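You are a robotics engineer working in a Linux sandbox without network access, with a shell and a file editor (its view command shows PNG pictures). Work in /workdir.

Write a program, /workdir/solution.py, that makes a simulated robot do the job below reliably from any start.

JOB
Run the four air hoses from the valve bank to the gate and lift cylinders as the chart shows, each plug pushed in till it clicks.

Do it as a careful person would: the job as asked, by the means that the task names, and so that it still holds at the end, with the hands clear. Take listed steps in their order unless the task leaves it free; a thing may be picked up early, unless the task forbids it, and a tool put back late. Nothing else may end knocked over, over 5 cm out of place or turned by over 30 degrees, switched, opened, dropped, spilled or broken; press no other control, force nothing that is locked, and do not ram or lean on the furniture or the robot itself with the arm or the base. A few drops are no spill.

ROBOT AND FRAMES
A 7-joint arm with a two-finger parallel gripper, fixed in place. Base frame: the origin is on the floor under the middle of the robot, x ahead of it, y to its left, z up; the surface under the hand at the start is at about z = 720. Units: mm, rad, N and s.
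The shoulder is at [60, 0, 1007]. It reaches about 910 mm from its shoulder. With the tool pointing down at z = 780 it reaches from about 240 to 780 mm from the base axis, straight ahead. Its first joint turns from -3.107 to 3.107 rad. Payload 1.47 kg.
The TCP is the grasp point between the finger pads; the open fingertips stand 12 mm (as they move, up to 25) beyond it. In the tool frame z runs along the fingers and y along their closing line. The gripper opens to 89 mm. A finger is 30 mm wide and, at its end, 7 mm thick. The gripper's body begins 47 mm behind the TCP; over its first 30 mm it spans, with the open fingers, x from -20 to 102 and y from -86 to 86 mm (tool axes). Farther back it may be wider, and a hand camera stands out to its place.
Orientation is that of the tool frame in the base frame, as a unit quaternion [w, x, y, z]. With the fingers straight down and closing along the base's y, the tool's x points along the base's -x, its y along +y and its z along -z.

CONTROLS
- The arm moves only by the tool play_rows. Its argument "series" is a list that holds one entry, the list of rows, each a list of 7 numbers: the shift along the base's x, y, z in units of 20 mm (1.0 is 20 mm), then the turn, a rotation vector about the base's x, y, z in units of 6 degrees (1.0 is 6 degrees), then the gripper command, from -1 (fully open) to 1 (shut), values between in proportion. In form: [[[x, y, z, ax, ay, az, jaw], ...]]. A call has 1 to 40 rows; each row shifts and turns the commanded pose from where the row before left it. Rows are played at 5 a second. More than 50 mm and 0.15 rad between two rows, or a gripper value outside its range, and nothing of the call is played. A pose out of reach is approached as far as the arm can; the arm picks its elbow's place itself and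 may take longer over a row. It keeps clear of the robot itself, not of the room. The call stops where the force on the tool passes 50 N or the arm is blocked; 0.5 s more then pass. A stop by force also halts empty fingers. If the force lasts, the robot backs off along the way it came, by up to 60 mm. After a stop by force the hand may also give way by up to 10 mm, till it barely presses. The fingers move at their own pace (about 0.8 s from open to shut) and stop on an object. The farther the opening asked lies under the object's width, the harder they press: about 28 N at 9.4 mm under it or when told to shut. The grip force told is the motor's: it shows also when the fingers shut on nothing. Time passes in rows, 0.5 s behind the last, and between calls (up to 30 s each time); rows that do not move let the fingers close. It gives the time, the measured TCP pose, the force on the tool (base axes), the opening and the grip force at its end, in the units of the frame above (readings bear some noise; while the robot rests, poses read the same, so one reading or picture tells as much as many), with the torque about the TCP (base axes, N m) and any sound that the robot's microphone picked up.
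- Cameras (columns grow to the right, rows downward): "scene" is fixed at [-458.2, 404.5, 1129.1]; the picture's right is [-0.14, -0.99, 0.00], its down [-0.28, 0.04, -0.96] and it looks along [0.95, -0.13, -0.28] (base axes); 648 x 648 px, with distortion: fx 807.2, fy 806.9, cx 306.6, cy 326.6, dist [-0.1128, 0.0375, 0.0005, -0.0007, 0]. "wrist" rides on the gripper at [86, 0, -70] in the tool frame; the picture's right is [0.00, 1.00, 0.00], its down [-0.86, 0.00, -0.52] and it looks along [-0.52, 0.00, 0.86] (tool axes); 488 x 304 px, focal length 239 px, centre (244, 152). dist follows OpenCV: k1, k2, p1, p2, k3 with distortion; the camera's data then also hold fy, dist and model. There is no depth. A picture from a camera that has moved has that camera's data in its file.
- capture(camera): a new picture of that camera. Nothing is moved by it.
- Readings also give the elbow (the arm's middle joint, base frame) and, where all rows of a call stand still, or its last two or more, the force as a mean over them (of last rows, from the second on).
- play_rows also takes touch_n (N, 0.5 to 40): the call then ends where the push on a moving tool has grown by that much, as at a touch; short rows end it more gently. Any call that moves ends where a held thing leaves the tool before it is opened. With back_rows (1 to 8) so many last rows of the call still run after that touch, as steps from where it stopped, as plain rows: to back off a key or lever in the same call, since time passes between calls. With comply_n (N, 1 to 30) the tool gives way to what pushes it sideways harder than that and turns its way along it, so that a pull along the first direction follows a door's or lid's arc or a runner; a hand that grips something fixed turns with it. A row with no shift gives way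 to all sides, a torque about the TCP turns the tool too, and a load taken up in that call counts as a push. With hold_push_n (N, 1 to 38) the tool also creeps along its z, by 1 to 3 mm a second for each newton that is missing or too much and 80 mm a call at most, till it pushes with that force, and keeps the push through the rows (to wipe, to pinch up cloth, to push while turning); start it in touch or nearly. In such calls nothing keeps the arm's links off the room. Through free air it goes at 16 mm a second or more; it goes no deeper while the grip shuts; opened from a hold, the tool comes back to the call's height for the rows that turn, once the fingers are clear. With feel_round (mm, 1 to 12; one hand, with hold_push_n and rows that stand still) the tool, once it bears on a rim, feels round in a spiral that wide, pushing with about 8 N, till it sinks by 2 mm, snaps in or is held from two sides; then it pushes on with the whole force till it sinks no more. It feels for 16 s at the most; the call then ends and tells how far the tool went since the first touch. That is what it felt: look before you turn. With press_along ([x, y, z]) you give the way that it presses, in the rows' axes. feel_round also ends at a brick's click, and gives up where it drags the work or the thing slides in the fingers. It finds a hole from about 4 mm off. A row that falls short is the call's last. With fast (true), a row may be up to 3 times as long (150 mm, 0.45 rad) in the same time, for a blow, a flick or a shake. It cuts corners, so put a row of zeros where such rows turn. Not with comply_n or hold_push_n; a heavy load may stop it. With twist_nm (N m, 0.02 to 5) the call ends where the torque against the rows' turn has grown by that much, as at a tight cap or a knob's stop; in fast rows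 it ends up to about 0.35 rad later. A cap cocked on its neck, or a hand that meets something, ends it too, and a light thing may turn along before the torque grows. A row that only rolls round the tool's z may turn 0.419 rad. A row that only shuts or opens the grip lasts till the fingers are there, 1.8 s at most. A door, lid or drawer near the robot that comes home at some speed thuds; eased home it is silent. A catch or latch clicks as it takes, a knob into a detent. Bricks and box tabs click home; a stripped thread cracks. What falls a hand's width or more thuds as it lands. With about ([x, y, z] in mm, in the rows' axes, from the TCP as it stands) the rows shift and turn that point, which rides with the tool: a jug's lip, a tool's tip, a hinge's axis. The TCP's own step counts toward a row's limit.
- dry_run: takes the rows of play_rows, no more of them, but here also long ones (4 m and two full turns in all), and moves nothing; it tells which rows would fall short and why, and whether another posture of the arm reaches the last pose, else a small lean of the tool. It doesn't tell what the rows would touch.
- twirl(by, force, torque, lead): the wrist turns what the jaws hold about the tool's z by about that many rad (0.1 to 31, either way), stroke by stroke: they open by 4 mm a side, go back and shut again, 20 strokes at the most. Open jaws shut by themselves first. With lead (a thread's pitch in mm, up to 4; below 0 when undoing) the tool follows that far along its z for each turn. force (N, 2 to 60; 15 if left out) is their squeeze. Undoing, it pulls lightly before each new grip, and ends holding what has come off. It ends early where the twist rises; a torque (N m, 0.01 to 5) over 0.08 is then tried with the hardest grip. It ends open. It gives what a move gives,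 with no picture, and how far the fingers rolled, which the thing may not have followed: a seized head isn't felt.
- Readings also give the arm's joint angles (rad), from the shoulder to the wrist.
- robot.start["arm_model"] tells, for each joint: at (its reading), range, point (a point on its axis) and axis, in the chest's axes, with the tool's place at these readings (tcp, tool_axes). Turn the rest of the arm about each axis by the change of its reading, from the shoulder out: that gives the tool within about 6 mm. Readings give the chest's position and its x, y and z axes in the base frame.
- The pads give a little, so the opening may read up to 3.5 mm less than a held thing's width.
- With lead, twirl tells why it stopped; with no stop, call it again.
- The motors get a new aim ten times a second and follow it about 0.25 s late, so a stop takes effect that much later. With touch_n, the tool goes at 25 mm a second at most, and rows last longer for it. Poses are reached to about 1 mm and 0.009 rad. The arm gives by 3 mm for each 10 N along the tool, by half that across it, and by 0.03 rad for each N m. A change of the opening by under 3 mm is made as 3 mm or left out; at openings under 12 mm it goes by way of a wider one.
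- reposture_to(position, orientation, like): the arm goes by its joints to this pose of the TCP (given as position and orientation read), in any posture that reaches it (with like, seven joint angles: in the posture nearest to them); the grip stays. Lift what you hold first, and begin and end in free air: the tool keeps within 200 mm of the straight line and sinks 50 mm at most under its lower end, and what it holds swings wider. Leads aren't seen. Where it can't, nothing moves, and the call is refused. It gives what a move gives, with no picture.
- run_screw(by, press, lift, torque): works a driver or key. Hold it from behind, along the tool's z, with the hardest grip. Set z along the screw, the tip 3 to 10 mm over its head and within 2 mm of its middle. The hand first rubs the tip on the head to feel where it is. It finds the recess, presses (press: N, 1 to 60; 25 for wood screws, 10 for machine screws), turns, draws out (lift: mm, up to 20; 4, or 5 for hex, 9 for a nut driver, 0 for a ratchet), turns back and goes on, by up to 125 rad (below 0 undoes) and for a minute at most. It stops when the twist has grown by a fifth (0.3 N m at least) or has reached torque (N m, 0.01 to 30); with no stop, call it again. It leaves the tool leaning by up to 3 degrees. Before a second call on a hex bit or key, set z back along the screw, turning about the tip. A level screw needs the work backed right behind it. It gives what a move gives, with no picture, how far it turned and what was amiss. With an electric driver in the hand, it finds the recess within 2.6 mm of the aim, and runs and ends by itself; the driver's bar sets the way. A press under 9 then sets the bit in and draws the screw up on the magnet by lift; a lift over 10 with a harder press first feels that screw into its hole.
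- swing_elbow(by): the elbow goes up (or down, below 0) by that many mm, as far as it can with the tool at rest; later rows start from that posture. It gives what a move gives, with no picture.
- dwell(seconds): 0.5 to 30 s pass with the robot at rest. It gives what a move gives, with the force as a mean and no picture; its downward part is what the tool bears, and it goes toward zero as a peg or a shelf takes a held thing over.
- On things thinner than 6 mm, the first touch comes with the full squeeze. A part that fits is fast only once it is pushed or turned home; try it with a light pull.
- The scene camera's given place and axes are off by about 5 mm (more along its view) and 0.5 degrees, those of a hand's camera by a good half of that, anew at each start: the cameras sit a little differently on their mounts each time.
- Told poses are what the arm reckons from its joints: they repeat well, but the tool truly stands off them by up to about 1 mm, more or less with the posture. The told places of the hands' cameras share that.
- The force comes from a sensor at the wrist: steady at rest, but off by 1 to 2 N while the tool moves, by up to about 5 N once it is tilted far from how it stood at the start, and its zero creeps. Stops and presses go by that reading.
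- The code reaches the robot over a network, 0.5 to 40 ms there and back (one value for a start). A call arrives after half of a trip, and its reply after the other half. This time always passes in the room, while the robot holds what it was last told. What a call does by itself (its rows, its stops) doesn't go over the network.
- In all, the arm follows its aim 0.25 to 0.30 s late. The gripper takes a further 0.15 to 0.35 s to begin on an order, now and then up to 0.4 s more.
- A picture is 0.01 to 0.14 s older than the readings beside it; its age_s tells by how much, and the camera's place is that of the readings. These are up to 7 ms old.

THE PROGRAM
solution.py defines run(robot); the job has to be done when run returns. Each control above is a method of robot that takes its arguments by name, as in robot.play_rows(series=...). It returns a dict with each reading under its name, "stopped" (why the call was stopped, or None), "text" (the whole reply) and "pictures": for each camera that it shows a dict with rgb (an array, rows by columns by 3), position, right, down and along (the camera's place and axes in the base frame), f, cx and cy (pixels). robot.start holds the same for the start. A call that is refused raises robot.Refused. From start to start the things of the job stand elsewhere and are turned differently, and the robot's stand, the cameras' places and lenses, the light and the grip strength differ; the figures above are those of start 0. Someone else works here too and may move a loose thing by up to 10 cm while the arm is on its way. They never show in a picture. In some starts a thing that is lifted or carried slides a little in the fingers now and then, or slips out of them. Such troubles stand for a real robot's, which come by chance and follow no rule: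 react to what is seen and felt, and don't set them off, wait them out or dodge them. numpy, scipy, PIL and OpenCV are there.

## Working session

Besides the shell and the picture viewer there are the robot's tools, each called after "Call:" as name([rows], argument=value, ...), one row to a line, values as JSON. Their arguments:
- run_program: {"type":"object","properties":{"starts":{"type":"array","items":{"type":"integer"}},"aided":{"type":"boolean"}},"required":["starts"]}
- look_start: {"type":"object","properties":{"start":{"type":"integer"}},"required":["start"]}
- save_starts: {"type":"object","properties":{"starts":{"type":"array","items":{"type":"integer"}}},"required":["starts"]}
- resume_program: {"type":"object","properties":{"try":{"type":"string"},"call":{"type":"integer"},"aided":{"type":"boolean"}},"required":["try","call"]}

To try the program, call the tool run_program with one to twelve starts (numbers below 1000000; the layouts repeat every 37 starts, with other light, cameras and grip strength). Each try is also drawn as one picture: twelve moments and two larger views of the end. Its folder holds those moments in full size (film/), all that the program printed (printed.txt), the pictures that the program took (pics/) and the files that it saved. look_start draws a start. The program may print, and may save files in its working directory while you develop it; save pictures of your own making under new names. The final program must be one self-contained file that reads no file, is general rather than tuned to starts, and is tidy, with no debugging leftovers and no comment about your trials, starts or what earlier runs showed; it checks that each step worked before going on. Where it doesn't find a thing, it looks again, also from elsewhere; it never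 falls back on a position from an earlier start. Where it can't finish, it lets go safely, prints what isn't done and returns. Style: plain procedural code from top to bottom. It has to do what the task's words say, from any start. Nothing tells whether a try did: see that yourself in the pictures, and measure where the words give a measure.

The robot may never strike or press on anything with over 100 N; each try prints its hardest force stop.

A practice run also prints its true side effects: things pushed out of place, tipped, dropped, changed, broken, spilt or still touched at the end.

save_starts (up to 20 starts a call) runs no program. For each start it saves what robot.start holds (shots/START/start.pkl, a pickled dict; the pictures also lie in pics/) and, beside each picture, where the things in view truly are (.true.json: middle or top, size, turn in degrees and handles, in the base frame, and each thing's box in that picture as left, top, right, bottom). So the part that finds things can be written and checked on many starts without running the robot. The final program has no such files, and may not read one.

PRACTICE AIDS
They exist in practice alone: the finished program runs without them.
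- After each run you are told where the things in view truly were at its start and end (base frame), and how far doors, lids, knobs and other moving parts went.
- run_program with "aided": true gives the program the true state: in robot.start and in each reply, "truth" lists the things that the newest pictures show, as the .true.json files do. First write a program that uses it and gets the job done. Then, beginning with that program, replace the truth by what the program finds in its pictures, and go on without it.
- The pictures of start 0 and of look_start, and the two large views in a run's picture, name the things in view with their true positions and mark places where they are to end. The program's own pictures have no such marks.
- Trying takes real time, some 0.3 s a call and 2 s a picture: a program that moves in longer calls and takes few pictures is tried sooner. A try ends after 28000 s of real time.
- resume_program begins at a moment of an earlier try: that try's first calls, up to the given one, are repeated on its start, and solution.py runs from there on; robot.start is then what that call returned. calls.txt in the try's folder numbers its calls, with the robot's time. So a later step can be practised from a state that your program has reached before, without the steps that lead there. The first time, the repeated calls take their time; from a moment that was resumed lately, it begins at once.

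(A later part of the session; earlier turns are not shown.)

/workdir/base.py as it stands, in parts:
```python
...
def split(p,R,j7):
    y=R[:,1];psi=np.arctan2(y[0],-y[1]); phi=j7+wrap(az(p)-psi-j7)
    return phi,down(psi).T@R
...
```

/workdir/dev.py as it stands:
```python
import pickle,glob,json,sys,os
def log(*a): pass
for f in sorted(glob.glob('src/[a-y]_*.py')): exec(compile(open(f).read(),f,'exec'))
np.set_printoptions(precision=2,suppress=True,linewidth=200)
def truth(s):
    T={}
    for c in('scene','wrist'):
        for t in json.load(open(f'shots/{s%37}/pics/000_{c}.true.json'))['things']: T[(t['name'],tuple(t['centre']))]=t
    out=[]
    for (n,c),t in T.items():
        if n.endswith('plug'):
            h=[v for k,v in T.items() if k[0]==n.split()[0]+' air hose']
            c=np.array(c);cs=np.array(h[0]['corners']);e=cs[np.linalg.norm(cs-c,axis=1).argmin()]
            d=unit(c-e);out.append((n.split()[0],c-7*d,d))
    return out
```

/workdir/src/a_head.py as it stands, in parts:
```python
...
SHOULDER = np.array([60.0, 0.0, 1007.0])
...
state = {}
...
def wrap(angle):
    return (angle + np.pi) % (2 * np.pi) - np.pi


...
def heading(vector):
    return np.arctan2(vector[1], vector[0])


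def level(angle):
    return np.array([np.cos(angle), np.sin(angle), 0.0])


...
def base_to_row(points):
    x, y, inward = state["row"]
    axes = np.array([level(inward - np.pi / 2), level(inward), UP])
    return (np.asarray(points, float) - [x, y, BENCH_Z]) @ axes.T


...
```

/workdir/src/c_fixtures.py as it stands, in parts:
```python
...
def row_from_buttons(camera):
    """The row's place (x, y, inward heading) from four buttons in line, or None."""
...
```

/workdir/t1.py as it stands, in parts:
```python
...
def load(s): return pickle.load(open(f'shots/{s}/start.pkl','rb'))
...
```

Call:
resume_program(try="runs/007_start0", call=58)

```text
start 0: the program ran to its end; ended at 183 s after 69 calls; force stops 0; side effects: air blue hose b is still touched; picture: runs/010_start0/film.png
truly, at the start (base frame, mm): red air hose middle [640.0, 273.0, 724.0]; red hose plug middle [438.0, 433.0, 728.0], turned -165.0 degrees; red hose plug middle [843.0, 113.0, 728.0], turned -154.0 degrees; blue air hose middle [360.0, 244.0, 727.0]; blue hose plug middle [209.0, 450.0, 728.0], turned 11.0 degrees; blue hose plug middle [527.0, 48.0, 728.0], turned -141.0 degrees; yellow air hose middle [647.0, 361.0, 724.0]; yellow hose plug middle [453.0, 531.0, 728.0], turned -148.0 degrees; yellow hose plug middle [841.0, 191.0, 728.0], turned 156.0 degrees; green air hose middle [409.0, 198.0, 725.0]; green hose plug middle [225.0, 377.0, 728.0], turned 47.0 degrees; green hose plug middle [602.0, 27.0, 728.0], turned -131.0 degrees
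truly, at the end (base frame, mm): red air hose middle [640.0, 273.0, 724.0]; red hose plug middle [438.0, 433.0, 728.0], turned -165.0 degrees; blue air hose middle [471.0, 51.0, 735.0]; blue hose plug middle [316.0, 245.0, 728.0], turned 24.0 degrees; blue hose plug middle [673.0, -6.0, 763.0], turned -33.0 degrees; yellow air hose middle [647.0, 361.0, 724.0]; yellow hose plug middle [453.0, 531.0, 728.0], turned -148.0 degrees; yellow hose plug middle [841.0, 191.0, 728.0], turned 156.0 degrees; green air hose middle [523.0, 8.0, 725.0]; green hose plug middle [335.0, 177.0, 728.0], turned -141.0 degrees; green hose plug middle [754.0, -96.0, 728.0], turned 77.0 degrees
```

```bash
cd /workdir; cat runs/010*/log.txt | sed 's/the force on the tool changed by as much as was asked.*as far along/TOUCH/'
```

```text
at 0,0 [  0.3 -39.1   0.9] [-0.3 -0.  -0.3] None  84.0
  push [  0.4 -24.9  -0.4] [-0.1 -1.4 -0.6] None stopped in row 20: TOUCH as the tool got 88.4
at 1.5,0 [  1.4 -38.6  -0.2] [-0.2  0.1 -0.2] None  92.1
  push [  0.8 -30.6  -0.5] [-1.5 -1.5  0.5] None stopped in row 14: TOUCH as the tool got 95.4
at -1.5,0 [ -1.5 -39.3   0.6] [-0.2  0.1  0. ] None  100.0
  push [  0.4 -24.5  -0.3] [ 2.5 -0.6 -1.4] None stopped in row 21: TOUCH as the tool got 104.8
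at 2.5,0 [  2.8 -39.6   0.4] [-0.4 -0.1 -0.3] None  109.3
  push [  1.8 -31.6  -0.9] [-2.3 -2.3  0.5] None stopped in row 14: TOUCH as the tool got 112.6
at -2.5,0 [ -2.1 -39.    1. ] [-0.1 -0.  -0.1] None  117.0
  push [ -1.1 -31.2  -0.5] [ 0.7 -0.6 -0.4] None stopped in row 12: TOUCH as the tool got 119.9
at 0,1.5 [ -0.  -38.6   1.4] [-0.3  0.4 -0.2] None  122.1
  push [  0.3 -24.6   0.2] [ 0.6 -0.5 -2.5] None stopped in row 22: TOUCH as the tool got 127.1
at 0,-1.5 [  0.1 -39.8  -1.7] [-0.1  0.2 -0.1] None  131.5
  push [  0.5 -31.2  -0.8] [-1.6 -2.1  2.2] None stopped in row 14: TOUCH as the tool got 134.9
at 0,2.5 [  0.5 -39.3   2.7] [-0.2 -0.1 -0.4] None  139.5
  push [ -0.  -31.1   0.4] [ 0.4 -0.3 -4.1] None stopped in row 13: TOUCH as the tool got 142.7
at 0,-2.5 [ -0.1 -39.5  -3.8] [-0.1  0.1 -0.2] None  147.1
  push [  0.7 -32.6  -3.3] [-0.4 -0.8  0.4] None stopped in row 14: TOUCH as the tool got 150.4
at 3.5,0 [  3.2 -39.1  -0.2] [-0.1  0.2 -0.1] None  153.3
  push [  3.3 -32.8  -1.2] [-0.7 -0.6  0. ] None stopped in row 12: TOUCH as the tool got 156.3
at 0,3.5 [ -0.2 -39.6   3.5] [-0.2  0.1 -0.3] None  160.8
  push [  0.6 -24.4   0.8] [-0.4 -1.2 -0.6] None stopped in row 22: TOUCH as the tool got 165.8
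at 3,3 [  2.6 -38.1   3.6] [-0.2  0.1 -0.3] None  170.2
  touch [  2.8 -32.8   3.2] [-0.6 -1.1 -0.5] None stopped in row 9: TOUCH as the tool got 172.5
  feel [  0.8 -18.2   1.2] [-0.7 -2.1 -0.4] snap stopped in row 10: it sank and bears again, or is held from two sides; the commanded pose is now the measured one 177.3
time: 177.3
position: [680.2, 1.1, 781.0]
orientation: [0.003, 0.923, 0.385, -0.025]
wrist_force: [-2.0, -1.0, -0.4]
mean force: [-7.59, -4.6, 0.17]
moment: [0.05, -0.06, -0.01]
width: 15.6
grip_force: 28.4
joint angles: [0.304, 0.799, -0.393, 1.48, 0.309, 0.97, -0.956]
elbow: [299.1, 54.1, 1176.0]
joints allow a turn about the tool's z of: [4.363, -2.618]
the tool went since the first touch: [8.3, 12.1, -1.3]
chest position: [-0.1, -0.1, 1007.0]
chest axes: [[1.0, 0.0002, 0.0], [-0.0002, 1.0, 0.0], [0.0, 0.0, 1.0]]
heard: snap
stopped in row 10: it sank and bears again, or is held from two sides; the commanded pose is now the measured one
  pull [  1.  -35.1   1.2] [ 0.   0.3 -0.2] pop  182.7
```

```bash
cd /workdir; cat > t9.py <<'E'
exec(open('dev.py').read())
rows={}
for s in range(37):
    d=pickle.load(open(f'shots/{s}/start.pkl','rb'))
    g=[x for x in (row_from_buttons(d['pictures'][c]) for c in('scene','wrist')) if x is not None]
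    r=g[-1] if g else np.array([488,219,.785])
    a=round(r[2]/(np.pi/4))*np.pi/4;state['row']=np.array([r[0],r[1],a]);sh=base_to_row([0,0,0])[:2]
    sh=np.array([round((sh[0]+(0 if abs(a)<.1 else 40 if a<1 else 20))/50)*50-(0 if abs(a)<.1 else 40 if a<1 else 20),sh[1]])
    k={0:(-400,-449),1:(-499,-549),2:(-453,-503)}[round(a/(np.pi/4))];nn=min(k,key=lambda v:abs(v-sh[1]))
    state['row'][:2]-=(level(a)*(nn-sh[1]))[:2];rows[s]=state['row'].copy()
    o=''
    for col in('red','yellow'):
        o+=col[0]+':'
        for c,p,dd in truth(s):
            if c==col:
                q=base_to_row(p);o+='(%4d,%3d r%d a%d)'%(q[0],q[1],np.hypot(*(p-SHOULDER)[:2]),np.degrees(wrap(heading(dd)-a)))
        o+='  '
    print(s,o)
pickle.dump(rows,open('rows.pkl','wb'))
E
python3 t9.py
```

```text
0 r:(-176,117 r574 a95)( 322,176 r786 a-84)  y:(-234,197 r660 a93)( 266,230 r800 a-86)  
1 r:(-157,147 r611 a93)( 343,126 r834 a-93)  y:(-190, 82 r542 a104)( 296,192 r850 a-86)  
2 r:(-218,123 r580 a88)( 281,139 r759 a-93)  y:(-297,197 r662 a104)( 162, 82 r643 a-127)  
3 r:(-152, 95 r560 a91)( 347,105 r817 a-80)  y:(-175,169 r629 a88)( 204,-97 r576 a-155)  
4 r:(-138, 95 r602 a88)( 364, 91 r788 a-90)  y:(-190,184 r692 a88)( 311,189 r834 a-90)  
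5 r:(-362, 97 r593 a90)( 138,105 r630 a-90)  y:(-302,159 r635 a97)( 198,206 r748 a-84)  
6 r:(-345,128 r481 a87)( 155,111 r597 a-92)  y:(-305,170 r514 a92)( 196,194 r688 a-87)  
7 r:(-305,117 r584 a86)( 196, 95 r676 a-91)  y:(-181,141 r598 a97)( 317,197 r829 a-82)  
8 r:(-171,108 r565 a82)( 324,146 r796 a-73)  y:(-131,170 r630 a77)( 365,108 r796 a-90)  
9 r:(-189, 87 r545 a91)( 312,105 r725 a-88)  y:(-276,139 r609 a104)( 205,273 r810 a-77)  
10 r:(-336, 92 r556 a90)( 165,104 r681 a-90)  y:( 160,171 r734 a-90)  
11 r:(-220,136 r525 a90)( 281,128 r700 a-90)  y:(-296,112 r512 a87)( 205, 89 r621 a-92)  
12 r:(-246,119 r584 a90)( 254,111 r695 a-90)  y:(-265,229 r696 a86)( 234,198 r757 a-95)  
13 r:(-217,100 r605 a90)( 284,100 r760 a-90)  y:(-174,156 r659 a90)( 327,168 r841 a-90)  
14 r:(-158,133 r598 a78)  y:(-260,103 r560 a97)( 236,172 r799 a-82)  
15 r:(-329,146 r666 a88)( 171,121 r728 a-93)  y:(-295,218 r731 a82)( 203,161 r779 a-97)  
16 r:(-274,206 r723 a79)( 218,113 r722 a-100)  y:(-166,202 r708 a84)( 332,153 r819 a-93)  
17 r:(-199, 73 r462 a100)  y:(-306, 90 r492 a99)( 188,176 r682 a-80)  
18 r:(-199,104 r447 a90)( 302, 85 r614 a-92)  y:(-170,160 r501 a97)( 328,226 r734 a-82)  
19 r:(-173,109 r571 a94)( 325,162 r731 a-85)  y:( -99,198 r652 a61)( 370, 84 r695 a-77)  
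20 r:(-143,  9 r477 a149)( 291,150 r812 a-82)  y:(-276,164 r621 a86)( 220, 99 r728 a-95)  
21 r:(-352,131 r686 a90)( 149,137 r690 a-90)  y:(-230,221 r739 a81)( 268,155 r756 a-97)  
22 r:(-258,127 r633 a84)( 229,193 r846 a-62)  y:(-157,164 r677 a88)( 340, 94 r839 a-97)  
23 r:(-258,231 r684 a82)( 232,125 r744 a-100)  y:(-370,166 r634 a80)( 126,163 r715 a-82)  
24 r:(-316, 88 r606 a91)( 185,109 r726 a-88)  y:(-227,113 r620 a91)( 269,185 r836 a-79)  
25 r:(-188, 95 r461 a97)( 311,157 r820 a-85)  y:(-269,137 r482 a87)( 229, 87 r712 a-97)  
26 r:(-182,108 r568 a88)( 320, 87 r783 a-91)  y:(-294,123 r582 a95)( 206,161 r764 a-84)  
27 r:(-307,212 r678 a60)( 167,106 r670 a-79)  y:(-342,133 r607 a91)( 156,165 r715 a-86)  
28 r:(-174, 83 r536 a92)( 327, 92 r740 a-90)  y:(-267,100 r561 a97)( 230,162 r736 a-82)  
29 r:(-178, 92 r595 a97)( 318,163 r827 a-82)  y:(-313,205 r722 a85)( 187,172 r765 a-92)  
30 r:(-238, 93 r556 a91)( 262,115 r705 a-86)  y:(-226,217 r677 a88)( 276,206 r789 a-91)  
31 r:(-251,127 r594 a90)( 250,128 r704 a-90)  y:(-207, 94 r555 a90)( 295, 96 r704 a-90)  
32 r:(-118,103 r444 a87)  y:(-296,118 r485 a97)( 200,186 r626 a-82)  
33 r:(-196,104 r561 a88)( 305, 86 r739 a-93)  y:(-281,187 r649 a91)( 220,200 r778 a-90)  
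34 r:(-154,138 r560 a87)( 346, 99 r844 a-92)  y:(-321,214 r603 a85)( 178,167 r762 a-94)  
35 r:(-226, 86 r548 a94)( 274,128 r708 a-85)  y:(-330,124 r611 a97)( 167,184 r703 a-82)  
36 r:(-302,116 r505 a87)( 198, 99 r687 a-92)  y:(-301,210 r599 a82)( 196,144 r719 a-97)  
```

```bash
cd /workdir && ls && cat src/a_head.py src/b_motion.py
```

```text
base.py
dev.py
lib0.py
m.py
mont.py
pics
rows.pkl
runs
shots
solution.py
src
start0
t1.py
t2.py
t3.py
t4.py
t5.py
t6.py
t7.py
t8.py
t9.py
v
z.py
"""Runs the four air hoses from the valve bank to the gate and lift cylinders.

The program finds the row of fixtures, calibrates the hand camera on it, and then, plug
by plug, looks, picks, pushes the plug in till it clicks and tries it with a light pull.

Row frame: the origin lies on the bench under the middle of the valve bank's front face;
u runs along the row towards the lift cylinder, n into the ports and z up. Units: mm, rad, N.
"""
import itertools

import cv2
import numpy as np
from scipy import ndimage
from scipy.optimize import least_squares
from scipy.spatial import cKDTree
from scipy.spatial.transform import Rotation

# The chart: each hose with its valve port and its cylinder port.
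CHART = {
    "red": ("valve 1", "gate B"),
    "blue": ("valve 2", "lift B"),
    "yellow": ("valve 3", "gate A"),
    "green": ("valve 4", "lift A"),
}

# The fixtures, in the row frame.
BENCH_Z = 720.0
PORT_Z = 42.0
PORT_U = {
    "gate A": -290.0, "gate B": -200.0,
    "valve 1": -69.0, "valve 2": -23.0, "valve 3": 23.0, "valve 4": 69.0,
    "lift A": 200.0, "lift B": 290.0,
}
BUTTONS = np.array([[u, 18.3, 101.5] for u in (-69.0, -23.0, 23.0, 69.0)])

# The robot.
SHOULDER = np.array([60.0, 0.0, 1007.0])
CAMERA_IN_TOOL = np.array([86.0, 0.0, -70.0])
FULL_OPENING = 89.0
UP = np.array([0.0, 0.0, 1.0])

# What the program has learned in this run.
state = {}


class Trouble(Exception):
    """A step did not work."""


# ---------------------------------------------------------------- frames and cameras

def wrap(angle):
    return (angle + np.pi) % (2 * np.pi) - np.pi


def unit(vector):
    return vector / np.linalg.norm(vector, axis=-1, keepdims=True)


def heading(vector):
    return np.arctan2(vector[1], vector[0])


def level(angle):
    return np.array([np.cos(angle), np.sin(angle), 0.0])


def turn_matrix(rotation_vector):
    return Rotation.from_rotvec(rotation_vector).as_matrix()


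def turn_vector(matrix):
    return Rotation.from_matrix(matrix).as_rotvec()


def tool_axes(yaw, lean=0.0, roll=0.0):
    """Fingers down and the camera towards yaw; lean lifts the camera, roll lifts a finger."""
    x = level(yaw)
    upright = np.column_stack([x, np.cross(-UP, x), -UP])
    return upright @ turn_matrix([0.0, lean, 0.0]) @ turn_matrix([roll, 0.0, 0.0])


def row_to_base(points, row=None):
    x, y, inward = state["row"] if row is None else row
    axes = np.array([level(inward - np.pi / 2), level(inward), UP])
    return np.asarray(points, float) @ axes + [x, y, BENCH_Z]


def base_to_row(points):
    x, y, inward = state["row"]
    axes = np.array([level(inward - np.pi / 2), level(inward), UP])
    return (np.asarray(points, float) - [x, y, BENCH_Z]) @ axes.T


def remounted(camera, mount):
    """The camera's data, corrected by a shift and a turn in its own axes."""
    axes = np.column_stack([camera["right"], camera["down"], camera["along"]])
    right, down, along = (axes @ turn_matrix(mount[3:])).T
    return dict(camera, position=camera["position"] + axes @ mount[:3], right=right, down=down, along=along)


def project(camera, points):
    offset = np.asarray(points, float) - camera["position"]
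    depth = np.maximum(offset @ camera["along"], 1e-3)
    x = offset @ camera["right"] / depth
    y = offset @ camera["down"] / depth
    return np.stack([x * camera["f"] + camera["cx"], y * camera["f"] + camera["cy"]], -1)


def pixel_rays(camera, pixels):
    pixels = np.asarray(pixels, float).reshape(-1, 2)
    if "dist" in camera:
        lens = np.array([[camera["f"], 0, camera["cx"]], [0, camera["fy"], camera["cy"]], [0, 0, 1.0]])
        flat = cv2.undistortPoints(pixels[:, None], lens, np.asarray(camera["dist"], float))[:, 0]
    else:
        flat = (pixels - [camera["cx"], camera["cy"]]) / camera["f"]
    return unit(flat[:, :1] * camera["right"] + flat[:, 1:] * camera["down"] + camera["along"])


def pixels_at_height(camera, pixels, z):
    rays = pixel_rays(camera, pixels)
    reach = (z - camera["position"][2]) / np.minimum(rays[:, 2], -1e-3)
    return camera["position"] + rays * reach[:, None]


def sample(image, pixels):
    """The image's values at pixel places of any shape; zero outside the picture."""
    places = [pixels[..., 1], pixels[..., 0]]
    return ndimage.map_coordinates(image, places, order=1, output=float)


def in_clear_view(pixels, margin=6):
    """Whether hand-camera pixels lie in the picture and beside the open fingers."""
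    column, row = pixels[..., 0], pixels[..., 1]
    inside = (column > margin) & (column < 487 - margin) & (row > margin) & (row < 303 - margin)
    aside = np.abs(column - 244)
    finger = (row > 187 - margin) & (aside > 82 - margin + np.maximum(row - 240, 0) * 0.6)
    finger &= aside < 128 + margin + (row - 187) * 0.95
    return inside & ~finger


# ---------------------------------------------------------------- moving the arm

def note_reading(reply):
    w, x, y, z = reply["orientation"]
    state["position"] = np.array(reply["position"], float)
    state["axes"] = Rotation.from_quat([x, y, z, w]).as_matrix()
    state["reading"] = reply
    return reply


def jaw_command(opening):
    return float(np.clip(1 - 2 * opening / FULL_OPENING, -1, 1))


def make_row(shift=(0, 0, 0), turn=(0, 0, 0)):
    return [*(float(v) / 20 for v in shift), *(float(np.degrees(v)) / 6 for v in turn), state["jaw"]]


def play(robot, rows, **options):
    """Plays any number of rows, up to the first call that is stopped."""
    for first in range(0, len(rows), 40):
        reply = note_reading(robot.play_rows(series=[rows[first:first + 40]], **options))
        if reply["stopped"]:
            break
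    return reply


def set_opening(robot, opening):
    state["jaw"] = jaw_command(opening)
    return play(robot, [make_row()] * 3)


def bearing(position):
    return heading(position - SHOULDER)


def reach_margin(position, axes):
    """About how far the wrist stays inside the ring that the arm can bring it to."""
    behind = position - 247.0 * axes[:, 2] - SHOULDER
    along = behind @ axes[:, 2]
    across = np.linalg.norm(behind - along * axes[:, 2])
    distance = np.hypot(along, across - 76.0)
    return min(638.0 - distance, distance - 135.0)


def yaw_and_tilt(axes):
    """Splits the tool's axes into a yaw with the fingers down and a tilt about a level axis."""
    hinge = np.cross(-UP, axes[:, 2])
    angle = np.arctan2(np.linalg.norm(hinge), -axes[2, 2])
    tilt = hinge / max(np.linalg.norm(hinge), 1e-9) * angle
    return heading((turn_matrix(-tilt) @ axes)[:, 0]), tilt


def rows_through(poses, step):
    """Rows from the present pose through the given ones; the wrist never turns across its stop."""
    position, axes = state["position"], state["axes"]
    yaw, tilt = yaw_and_tilt(axes)
    wrist = state["reading"]["joint angles"][6]
    yaw = bearing(position) - wrist - wrap(bearing(position) - yaw - wrist)
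    rows = []
    for goal, goal_axes in poses:
        goal_yaw, goal_tilt = yaw_and_tilt(goal_axes)
        goal_yaw = bearing(goal) - wrap(bearing(goal) - goal_yaw)
        if abs(wrap(goal_yaw - yaw)) < 0.2:
            goal_yaw = yaw + wrap(goal_yaw - yaw)
        turning = np.hypot(goal_yaw - yaw, 1.2 * np.linalg.norm(goal_tilt - tilt))
        count = int(max(1, np.ceil(np.linalg.norm(goal - position) / step), np.ceil(turning / 0.13)))
        start = position
        berth = min(np.hypot(*(start - SHOULDER)[:2]), np.hypot(*(goal - SHOULDER)[:2]), 260.0)
        for share in np.arange(1, count + 1) / count:
            point = start + share * (goal - start)
            point = point + level(bearing(point)) * max(0.0, berth - np.hypot(*(point - SHOULDER)[:2]))
            now = turn_matrix(tilt + share * (goal_tilt - tilt)) @ tool_axes(yaw + share * (goal_yaw - yaw))
            rows.append(make_row(point - position, turn_vector(now @ axes.T)))
            position, axes = point, now
        yaw, tilt = goal_yaw, goal_tilt
    return rows


def move_through(robot, poses, step=36.0, **options):
    """Moves through the poses; raises Trouble if the tool does not get to the last."""
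    goal, goal_axes = poses[-1]
    reply = play(robot, rows_through(poses, step), **options)
    missing = np.linalg.norm(state["position"] - goal)
    askew = np.linalg.norm(turn_vector(state["axes"] @ goal_axes.T))
    if missing > 6 or askew > 0.06:
        raise Trouble(f"the hand fell {missing:.0f} mm short ({reply['stopped'] or 'out of reach'})")
    return reply


def move_to(robot, position, axes=None, **options):
    return move_through(robot, [(position, state["axes"] if axes is None else axes)], **options)


def settle_at(robot, position, axes, tolerance=0.45):
    """Moves to a pose and takes out what is left of the servo's error."""
    for _ in range(4):
        move_to(robot, position, axes)
        if np.linalg.norm(state["position"] - position) < tolerance:
            break


def travel_to(robot, position, axes, height=150.0):
    """Goes to a pose by way of a height above the fixtures."""
    floor = BENCH_Z + height
    poses = [(position, axes)]
    if position[2] < floor:
        poses.insert(0, (np.array([*position[:2], floor]), axes))
    if state["position"][2] < floor - 2:
        poses.insert(0, (np.array([*state["position"][:2], floor]), state["axes"]))
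    return move_through(robot, poses)


def straighten_arm(robot):
    """Puts the elbow back in the upright plane through the hand, if it has wandered."""
    joints = list(state["reading"]["joint angles"])
    if abs(joints[2]) < 0.45:
        return
    like = [bearing(state["position"]), joints[1], 0.0, joints[3], 0.0, joints[5], joints[6]]
    like[6] += wrap(like[0] - yaw_and_tilt(state["axes"])[0] - like[6])
    try:
        note_reading(robot.reposture_to(position=state["reading"]["position"],
                                        orientation=state["reading"]["orientation"],
                                        like=[float(v) for v in like]))
    except robot.Refused:
        pass


def take_picture(robot):
    raw = robot.capture(camera="wrist")["pictures"]["wrist"]
    return remounted(raw, state["mount"])


def viewing_pose(target, distance, axes, slant=0.5):
    """The tool pose that has the target at that distance from the camera, slant off the fingers."""
    sight = np.array([-np.sin(slant), 0.0, np.cos(slant)])
    return target - axes @ (CAMERA_IN_TOOL + distance * sight), axes


def within_reach(position, axes, margin=15.0):
    """The pose, moved level towards or away from the shoulder till the arm can take it."""
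    outward = level(bearing(position))
    for shift in sorted(range(-300, 201, 10), key=abs):
        moved = position + outward * shift
        wrist = moved - 247.0 * axes[:, 2] - SHOULDER
        if reach_margin(moved, axes) > margin and wrist @ outward > 200:
            return moved, axes
    raise Trouble("a place is out of reach")
```

```bash
cd /workdir && cat src/c_fixtures.py src/z_test1.py src/z_test2.py dev.py lib0.py m.py z.py; nproc; free -g
```

```text
# ---------------------------------------------------------------- finding the fixtures

def orange_spots(rgb):
    """Pixel places of small orange spots on a dark ground: the buttons of the valves."""
    image = cv2.GaussianBlur(rgb.astype(np.float32), (0, 0), 0.7)
    red, green, blue = cv2.split(image)
    glow = red - blue
    peaks = (glow == ndimage.maximum_filter(glow, 7)) & (glow > 14) & (red > 1.12 * green) & (green > blue)
    ground = np.percentile(red, 70)
    circle = np.column_stack([np.cos(np.arange(12) * np.pi / 6), np.sin(np.arange(12) * np.pi / 6)])
    spots = []
    for row, column in np.argwhere(peaks):
        for radius in (3.5, 5.5, 8.0):
            ring = np.array([column, row]) + radius * circle
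            if sample(glow, ring).max() < 0.55 * glow[row, column] and np.median(sample(red, ring)) < 0.5 * ground:
                spots.append((column, row))
                break
    return np.array(spots, float).reshape(-1, 2)


def row_from_buttons(camera):
    """The row's place (x, y, inward heading) from four buttons in line, or None."""
    spots = orange_spots(camera["rgb"])
    if len(spots) < 4:
        return None
    points = pixels_at_height(camera, spots, BENCH_Z + BUTTONS[0, 2])
    tree = cKDTree(points)
    span = BUTTONS[-1, 0] - BUTTONS[0, 0]
    best, found = 9.0, None
    for first, last in itertools.combinations(points, 2):
        stretch = abs(np.linalg.norm(last - first) - span)
        gaps, _ = tree.query([first + (last - first) / 3, last - (last - first) / 3])
        error = gaps.max() + 0.3 * stretch
        middle = (first + last) / 2
        if error < best and np.hypot(*middle[:2]) < 1000:
            inward = unit(np.cross(UP, last - first))
            inward *= np.sign(inward @ middle)
            origin = middle - inward * BUTTONS[0, 1]
            best, found = error, np.array([origin[0], origin[1], heading(inward)])
    return found


def find_row(robot):
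    """Finds the valve bank roughly: in the first pictures, else by looking round."""
    found = [row_from_buttons(camera) for camera in robot.start["pictures"].values()]
    found = [row for row in found if row is not None]
    first = bearing(state["position"])
    guesses = [row_to_base(BUTTONS.mean(0), row) for row in found]
    for radius in (480.0, 600.0):
        for swing in (0.0, -0.6, 0.6, -1.2, 1.2):
            angle = np.clip(first + swing, -1.1, 1.6)
            guesses.append(SHOULDER + radius * level(angle) + UP * (BENCH_Z + BUTTONS[0, 2] - SHOULDER[2]))
    for guess in guesses:
        travel_to(robot, *within_reach(*viewing_pose(guess, 300.0, tool_axes(bearing(guess), 0.3), 0.35)))
        straighten_arm(robot)
        camera = take_picture(robot)
        row = row_from_buttons(camera)
        if row is not None:
            state["row"] = row
            return camera
    raise Trouble("the valve bank was not found")


def find_disc(camera, centre, normal, kind, search):
    """Pixel place of a port (dark) or button (orange) near where it is expected, or None."""
    sight = camera["position"] - centre
    if unit(sight) @ normal < 0.33 or np.linalg.norm(sight) > 380 or not in_clear_view(project(camera, centre), 10):
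        return None
    first = level(state["row"][2] - np.pi / 2)
    second = np.cross(normal, first)
    b, a = np.mgrid[-16:16.1:0.25, -16:16.1:0.25]
    pixels = project(camera, centre + a[..., None] * first + b[..., None] * second)
    rgb = camera["rgb"].astype(float)
    if kind == "button":
        patch = sample(rgb[..., 0] - rgb[..., 2], pixels)
    else:
        patch = -60 * np.log(sample(rgb[..., 1] + rgb[..., 2], pixels) + 30)
    blob = ndimage.gaussian_filter(patch, 7) - ndimage.gaussian_filter(patch, 14)
    peak = np.unravel_index(np.where(np.hypot(a, b) < search, blob, -np.inf).argmax(), blob.shape)
    spot = np.array([a[peak], b[peak]])
    for _ in range(3):
        radius = np.hypot(a - spot[0], b - spot[1])
        ground, core = np.median(patch[(radius > 5.5) & (radius < 7)]), np.median(patch[radius < 1.5])
        if core - ground < 8:
            return None
        weight = np.clip(2 * (patch - ground) / (core - ground) - 0.5, 0, 1) * (radius < 5.5)
        spot = np.array([np.average(a, weights=weight), np.average(b, weights=weight)])
    if not 4.5 < np.sqrt(weight.sum() / np.pi) / 2 < 9.5:
        return None
    return project(camera, centre + spot[0] * first + spot[1] * second)


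def landmarks(row, shifts):
    """Ports, then buttons, in the base frame; shifts moves each cylinder along u and n."""
    ports = np.array([[u, 0.0, PORT_Z] for u in PORT_U.values()])
    ports[:2, :2] += shifts[:2]
    ports[-2:, :2] += shifts[2:]
    return row_to_base(np.vstack([ports, BUTTONS]), row)


def fit_fixtures(cameras):
    """Fits the row's place and the camera's mount to the ports and buttons in the pictures."""
    values = np.concatenate([state["row"], np.zeros(10)])
    spread = np.array([3.0] * 4 + [2.5] * 3 + [0.006] * 3)
    for search, trusted in ((9.0, "button"), (7.0, "both"), (4.0, "both")):
        points = landmarks(values[:3], values[3:7])
        seen = []
        for index, camera in enumerate(cameras):
            for k, point in enumerate(points):
                kind, normal = ("port", -level(values[2])) if k < len(PORT_U) else ("button", UP)
                if trusted in (kind, "both"):
                    pixel = find_disc(remounted(camera, values[7:]), point, normal, kind, search)
                    if pixel is not None:
                        seen.append((index, k, pixel))
        if len(seen) < 4:
            return False

        def misfit(trial):
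            places = landmarks(trial[:3], trial[3:7])
            fixed = [remounted(camera, trial[7:]) for camera in cameras]
            errors = [project(fixed[index], places[k]) - pixel for index, k, pixel in seen]
            return np.concatenate([np.ravel(errors) / 0.6, trial[3:] / spread])

        fit = least_squares(misfit, values, loss="soft_l1", x_scale=np.concatenate([[2, 2, 0.01], spread]))
        values = fit.x
        state["row"] = values[:3]
    good = np.hypot(*fit.fun[:2 * len(seen)].reshape(-1, 2).T) < 2.5
    confirmed = {k for (_, k, _), ok in zip(seen, good) if ok}
    log("fit", len(seen), good.sum(), sorted(confirmed), np.round(values[:10], 1), np.degrees(values[10:]).round(2), np.sqrt(np.mean(fit.fun[:2 * len(seen)] ** 2)) * .6)  # DEBUG
    state["mount"] = values[7:]
    state["ports"] = dict(zip(PORT_U, landmarks(values[:3], values[3:7])))
    return all(confirmed & group for group in ({0, 1}, {2, 3, 4, 5}, {6, 7}))


def look_at_ports(robot, u, aside=0.0):
    """A picture of the front face at u, from the robot's side."""
    target = row_to_base([u, 0.0, PORT_Z])
    facing = state["row"][2] + np.pi + aside
    wrist = np.clip(wrap(bearing(target) - facing), -2.55, 2.55)
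    travel_to(robot, *viewing_pose(target, 205.0, tool_axes(bearing(target) - wrist, -0.25), 0.47), height=130.0)
    return take_picture(robot)


def survey_fixtures(robot):
    """Finds the ports to about a millimetre, and how the hand camera sits on its mount."""
    cameras = [find_row(robot)]
    buttons = row_to_base(BUTTONS.mean(0))
    for wrist in (-1.3, 0.6):
        travel_to(robot, *viewing_pose(buttons, 185.0, tool_axes(bearing(buttons) - wrist)))
        cameras.append(take_picture(robot))
        closer = row_from_buttons(cameras[-1])
        state["row"] = state["row"] if closer is None else closer
    for aside in (0.0, 0.45, -0.45):
        cameras += [look_at_ports(robot, u, aside) for u in (245.0, 0.0, -245.0)]
        if fit_fixtures(cameras):
            return
        state["mount"] = np.zeros(6)
    raise Trouble("the ports were not found")


def log(*a):
    print(*a,file=open('log.txt','a'))
np.set_printoptions(precision=1,suppress=True,linewidth=200)
import pickle,time
def run(robot):
    state.clear();state.update(jaw=-1.0,mount=np.zeros(6));note_reading(robot.start)
    survey_fixtures(robot)
    out=[]
    for n,lean,us in((0,.15,(-270,0,270)),(130,.45,(270,0,-270))):
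        for u in us:
            R=tool_axes(state['row'][2],lean)
            p=row_to_base([u,n,400])-R@CAMERA_IN_TOOL
            q,R=within_reach(p,R)
            travel_to(robot,q,R);out.append(take_picture(robot))
            straighten_arm(robot);log(np.round(q-p),np.round(state['reading']['joint angles'],1))
    pickle.dump((out,{k:v for k,v in state.items() if k!='reading'}),open('survey.pkl','wb'))
np.set_printoptions(precision=1,suppress=True,linewidth=200)
def log(*a): print(*a,file=open('log.txt','a'))
def run(robot):
    state.clear();state.update(jaw=1.0,mount=np.zeros(6));note_reading(robot.dwell(seconds=.5))
    state['row']=np.array([487.1,219.1,np.pi/4]);n=level(np.pi/4);u=level(-np.pi/4)
    P=np.array([692.53,14.52,762+17.8]);R=tool_axes(np.pi/4)
    def rep(tag):
        r=state['reading'];d=state['position']-P;F=np.array(r['wrist_force'])
        log(tag,np.array([d@u,d@n,d[2]]),np.array([F@u,F@n,F[2]]),r.get('heard'),(r['stopped'] or '')[:150],r['time'])
    for du,dz in((0,0),(1.5,0),(-1.5,0),(2.5,0),(-2.5,0),(0,1.5),(0,-1.5),(0,2.5),(0,-2.5),(3.5,0),(0,3.5)):
        settle_at(robot,P-n*39+u*du+UP*dz,R);rep(f'at {du},{dz}')
        play(robot,[make_row(n*1.0)]*24,touch_n=9);rep('  push')
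        move_to(robot,state['position']-n*16,R,step=4)
    settle_at(robot,P-n*39+u*3+UP*3,R);rep('at 3,3')
    play(robot,[make_row(n*1.0)]*24,touch_n=3);rep('  touch')
    play(robot,[make_row()]*10,hold_push_n=24,feel_round=5,press_along=[float(v) for v in n]);rep('  feel');log(state['reading']['text'])
    take_picture(robot)
    play(robot,[make_row(-n*.7)]*24,touch_n=28);rep('  pull')
import pickle,glob,json,sys,os
def log(*a): pass
for f in sorted(glob.glob('src/[a-y]_*.py')): exec(compile(open(f).read(),f,'exec'))
np.set_printoptions(precision=2,suppress=True,linewidth=200)
def truth(s):
    T={}
    for c in('scene','wrist'):
        for t in json.load(open(f'shots/{s%37}/pics/000_{c}.true.json'))['things']: T[(t['name'],tuple(t['centre']))]=t
    out=[]
    for (n,c),t in T.items():
        if n.endswith('plug'):
            h=[v for k,v in T.items() if k[0]==n.split()[0]+' air hose']
            c=np.array(c);cs=np.array(h[0]['corners']);e=cs[np.linalg.norm(cs-c,axis=1).argmin()]
            d=unit(c-e);out.append((n.split()[0],c-7*d,d))
    return out
import numpy as np, cv2, pickle
from scipy.spatial.transform import Rotation as Rot
np.set_printoptions(precision=2,suppress=True,linewidth=200)
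def rays(cam,uv):
    uv=np.asarray(uv,float).reshape(-1,2)
    if 'dist' in cam:
        K=np.array([[cam['f'],0,cam['cx']],[0,cam['fy'],cam['cy']],[0,0,1]])
        n=cv2.undistortPoints(uv[:,None],K,np.array(cam['dist']))[:,0]
    else: n=(uv-[cam['cx'],cam['cy']])/cam['f']
    d=n[:,:1]*cam['right']+n[:,1:]*cam['down']+cam['along']
    return d/np.linalg.norm(d,axis=1)[:,None]
def tri(obs):
    A=np.zeros((3,3));b=np.zeros(3)
    for cam,uv in obs:
        d=rays(cam,uv)[0];M=np.eye(3)-np.outer(d,d);A+=M;b+=M@cam['position']
    return np.linalg.solve(A,b)
def dots(rgb):
    h=cv2.cvtColor(rgb,cv2.COLOR_RGB2HSV)
    m=((h[...,0]>4)&(h[...,0]<17)&(h[...,1]>120)&(h[...,2]>70)).astype(np.uint8)
    n,l,st,c=cv2.connectedComponentsWithStats(m)
    return [(c[i],st[i,4]) for i in range(1,n)]
import json
def loadpic(f):
    c=json.load(open(f[:-4]+'.json'));c={k:(np.array(v) if isinstance(v,list) else v) for k,v in c.items()}
    c['rgb']=cv2.imread(f)[:,:,::-1].copy();return c
def proj(cam,P):
    d=np.asarray(P,float)-cam['position']
    x=d@cam['right'];y=d@cam['down'];z=d@cam['along'];x=x/z;y=y/z
    if 'dist' in cam:
        k1,k2,p1,p2,k3=cam['dist'];r=x*x+y*y;g=1+k1*r+k2*r*r+k3*r**3
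        x,y=x*g+2*p1*x*y+p2*(r+2*x*x),y*g+p1*(r+2*y*y)+2*p2*x*y
    return np.stack([x*cam['f']+cam['cx'],y*cam.get('fy',cam['f'])+cam['cy']],-1)
def rect(cam,O,a,b,ra,rb,res):
    A,B=np.meshgrid(np.arange(ra[0],ra[1]+1e-6,res),np.arange(rb[0],rb[1]+1e-6,res))
    uv=proj(cam,O+A[...,None]*a+B[...,None]*b).astype(np.float32)
    return cv2.remap(cam['rgb'],uv[...,0],uv[...,1],cv2.INTER_CUBIC)
import sys,cv2,numpy as np,glob
# m.py out cols scale files...
out,cols,sc=sys.argv[1],int(sys.argv[2]),float(sys.argv[3])
ims=[]
for f in sys.argv[4:]:
    im=cv2.imread(f);im=cv2.resize(im,None,fx=sc,fy=sc,interpolation=cv2.INTER_CUBIC if sc>1 else cv2.INTER_AREA)
    cv2.putText(im,f.split('/')[-1][:-4],(4,16),0,.5,(0,0,255),1);ims.append(im)
h=max(i.shape[0] for i in ims);w=max(i.shape[1] for i in ims)
rows=-(-len(ims)//cols);M=np.zeros((rows*h,cols*w,3),np.uint8)
for k,i in enumerate(ims): M[k//cols*h:k//cols*h+i.shape[0],k%cols*w:k%cols*w+i.shape[1]]=i
cv2.imwrite(out,M,[1,93])
import sys,cv2,numpy as np
# z.py out scale cols (file x0 y0 x1 y1)...
out,sc,cols=sys.argv[1],int(sys.argv[2]),int(sys.argv[3]);a=sys.argv[4:];ims=[]
for k in range(0,len(a),5):
    x0,y0,x1,y1=map(int,a[k+1:k+5])
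    im=cv2.resize(cv2.imread(a[k])[y0:y1,x0:x1],None,fx=sc,fy=sc,interpolation=cv2.INTER_CUBIC)
    for x in range(-(-x0//20)*20,x1,20): cv2.putText(im,str(x),(int((x-x0+.5)*sc),12),0,.4,(0,0,255),1);cv2.line(im,(int((x-x0+.5)*sc),0),(int((x-x0+.5)*sc),18),(0,0,255))
    for y in range(-(-y0//20)*20,y1,20): cv2.putText(im,str(y),(0,int((y-y0+.5)*sc)-2),0,.4,(0,0,255),1);cv2.line(im,(0,int((y-y0+.5)*sc)),(18,int((y-y0+.5)*sc)),(0,0,255))
    ims.append(im)
h=max(i.shape[0] for i in ims);w=max(i.shape[1] for i in ims)
rows=-(-len(ims)//cols);M=np.zeros((rows*h,cols*w,3),np.uint8)
for k,i in enumerate(ims): M[k//cols*h:k//cols*h+i.shape[0],k%cols*w:k%cols*w+i.shape[1]]=i
cv2.imwrite(out,M,[1,93])
2
               total        used        free      shared  buff/cache   available
Mem:               3           0           3           0           0           3
Swap:              0           0           0
```

View /workdir/start0/pics/000_scene.png

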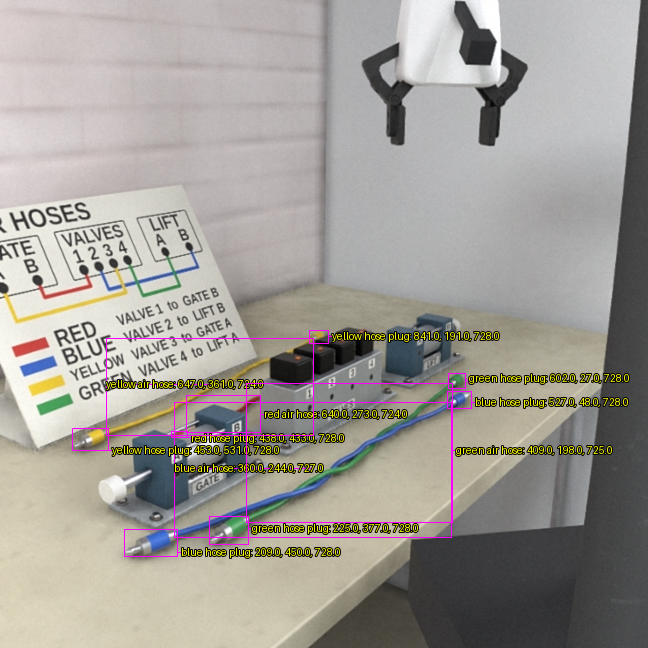

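```bash
cd /workdir && cat > t10.py <<'E'
exec(open('dev.py').read())
fs=sorted(glob.glob('runs/00[89]_start*/survey.pkl'),key=lambda f:int(f.split('start')[1].split('/')[0]))
for f in fs[:4]:
    s=int(f.split('start')[1].split('/')[0])
    cams,st=pickle.load(open(f,'rb'))
    ims=[c['rgb'][:,:,::-1] for c in cams]
    cv2.imwrite(f'v/sv{s}.png',np.vstack([np.hstack(ims[3:][::-1]),np.hstack(ims[:3])]))
    print(s)
E
python3 t10.py; python3 - <<'E'
import json
d=json.load(open('/workdir/shots/3/pics/000_scene.true.json'))
for t in d['things']: print(json.dumps(t)[:700])
E
```

```text
2
3
5
8
{"name": "red air hose", "centre": [690.0, 144.0, 724.0], "corners": [[528.0, 314.0, 728.0], [528.0, 314.0, 728.0], [865.0, -13.0, 728.0], [865.0, -13.0, 728.0]], "top_z": 728.0, "box": [236, 236, 491, 277]}
{"name": "red hose plug", "centre": [511.0, 330.0, 728.0], "size": [16.0, 16.0, 50.0], "yaw": -178.0, "tilt": 90, "foot_top_z": [720.0, 736.0], "box": [226, 231, 237, 240]}
{"name": "red hose plug", "centre": [883.0, -26.0, 728.0], "size": [16.0, 16.0, 50.0], "yaw": -135.0, "tilt": 90, "foot_top_z": [720.0, 736.0], "box": [490, 270, 517, 279]}
{"name": "blue air hose", "centre": [416.0, 179.0, 725.0], "corners": [[280.0, 368.0, 728.0], [509.0, -33.0, 729.0], [509.0, -33.0, 729.0], [280.0, 368.0, 728.0]], "top_z": 729.0, "box": [106, 290, 339, 399]}
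{"name": "blue hose plug", "centre": [264.0, 385.0, 728.0], "size": [16.0, 16.0, 50.0], "yaw": 43.0, "tilt": 90, "foot_top_z": [719.0, 737.0], "box": [80, 283, 108, 295]}
{"name": "blue hose plug", "centre": [514.0, -55.0, 728.0], "size": [16.0, 16.0, 50.0], "yaw": -151.0, "tilt": 87, "foot_top_z": [718.0, 739.0], "box": [337, 397, 361, 419]}
{"name": "yellow air hose", "centre": [648.0, 173.0, 727.0], "corners": [[563.0, 381.0, 728.0], [638.0, -50.0, 734.0], [638.0, -50.0, 734.0], [563.0, 381.0, 728.0]], "top_z": 734.0, "box": [235, 197, 406, 363]}
{"name": "yellow hose plug", "centre": [547.0, 398.0, 728.0], "size": [16.0, 16.0, 50.0], "yaw": -138.0, "tilt": 90, "foot_top_z": [719.0, 737.0]}
{"name": "yellow hose plug", "centre": [630.0, -71.0, 735.0], "size": [16.0, 16.0, 50.0], "yaw": -14.0, "tilt": 91, "foot_top_z": [725.0, 744.0], "box": [401, 362, 415, 391]}
{"name": "green air hose", "centre": [476.0, 54.0, 724.0], "corners": [[300.0, 208.0, 728.0], [300.0, 208.0, 728.0], [651.0, -101.0, 728.0], [651.0, -101.0, 728.0]], "top_z": 728.0, "box": [164, 355, 426, 385]}
{"name": "green hose plug", "centre": [285.0, 225.0, 728.0], "size": [16.0, 16.0, 50.0], "yaw": 73.0, "tilt": 90, "foot_top_z": [720.0, 736.0], "box": [147, 351, 165, 360]}
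{"name": "green hose plug", "centre": [666.0, -118.0, 728.0], "size": [16.0, 16.0, 50.0], "yaw": 51.0, "tilt": 90, "foot_top_z": [720.0, 736.0], "box": [426, 380, 454, 391]}
{"name": "hose chart", "centre": [835.0, 353.0, 853.0], "size": [420.0, 193.0, 265.0], "yaw": -50.0, "tilt": 0, "foot_top_z": [720.0, 985.0], "box": [236, -10, 520, 204]}
```

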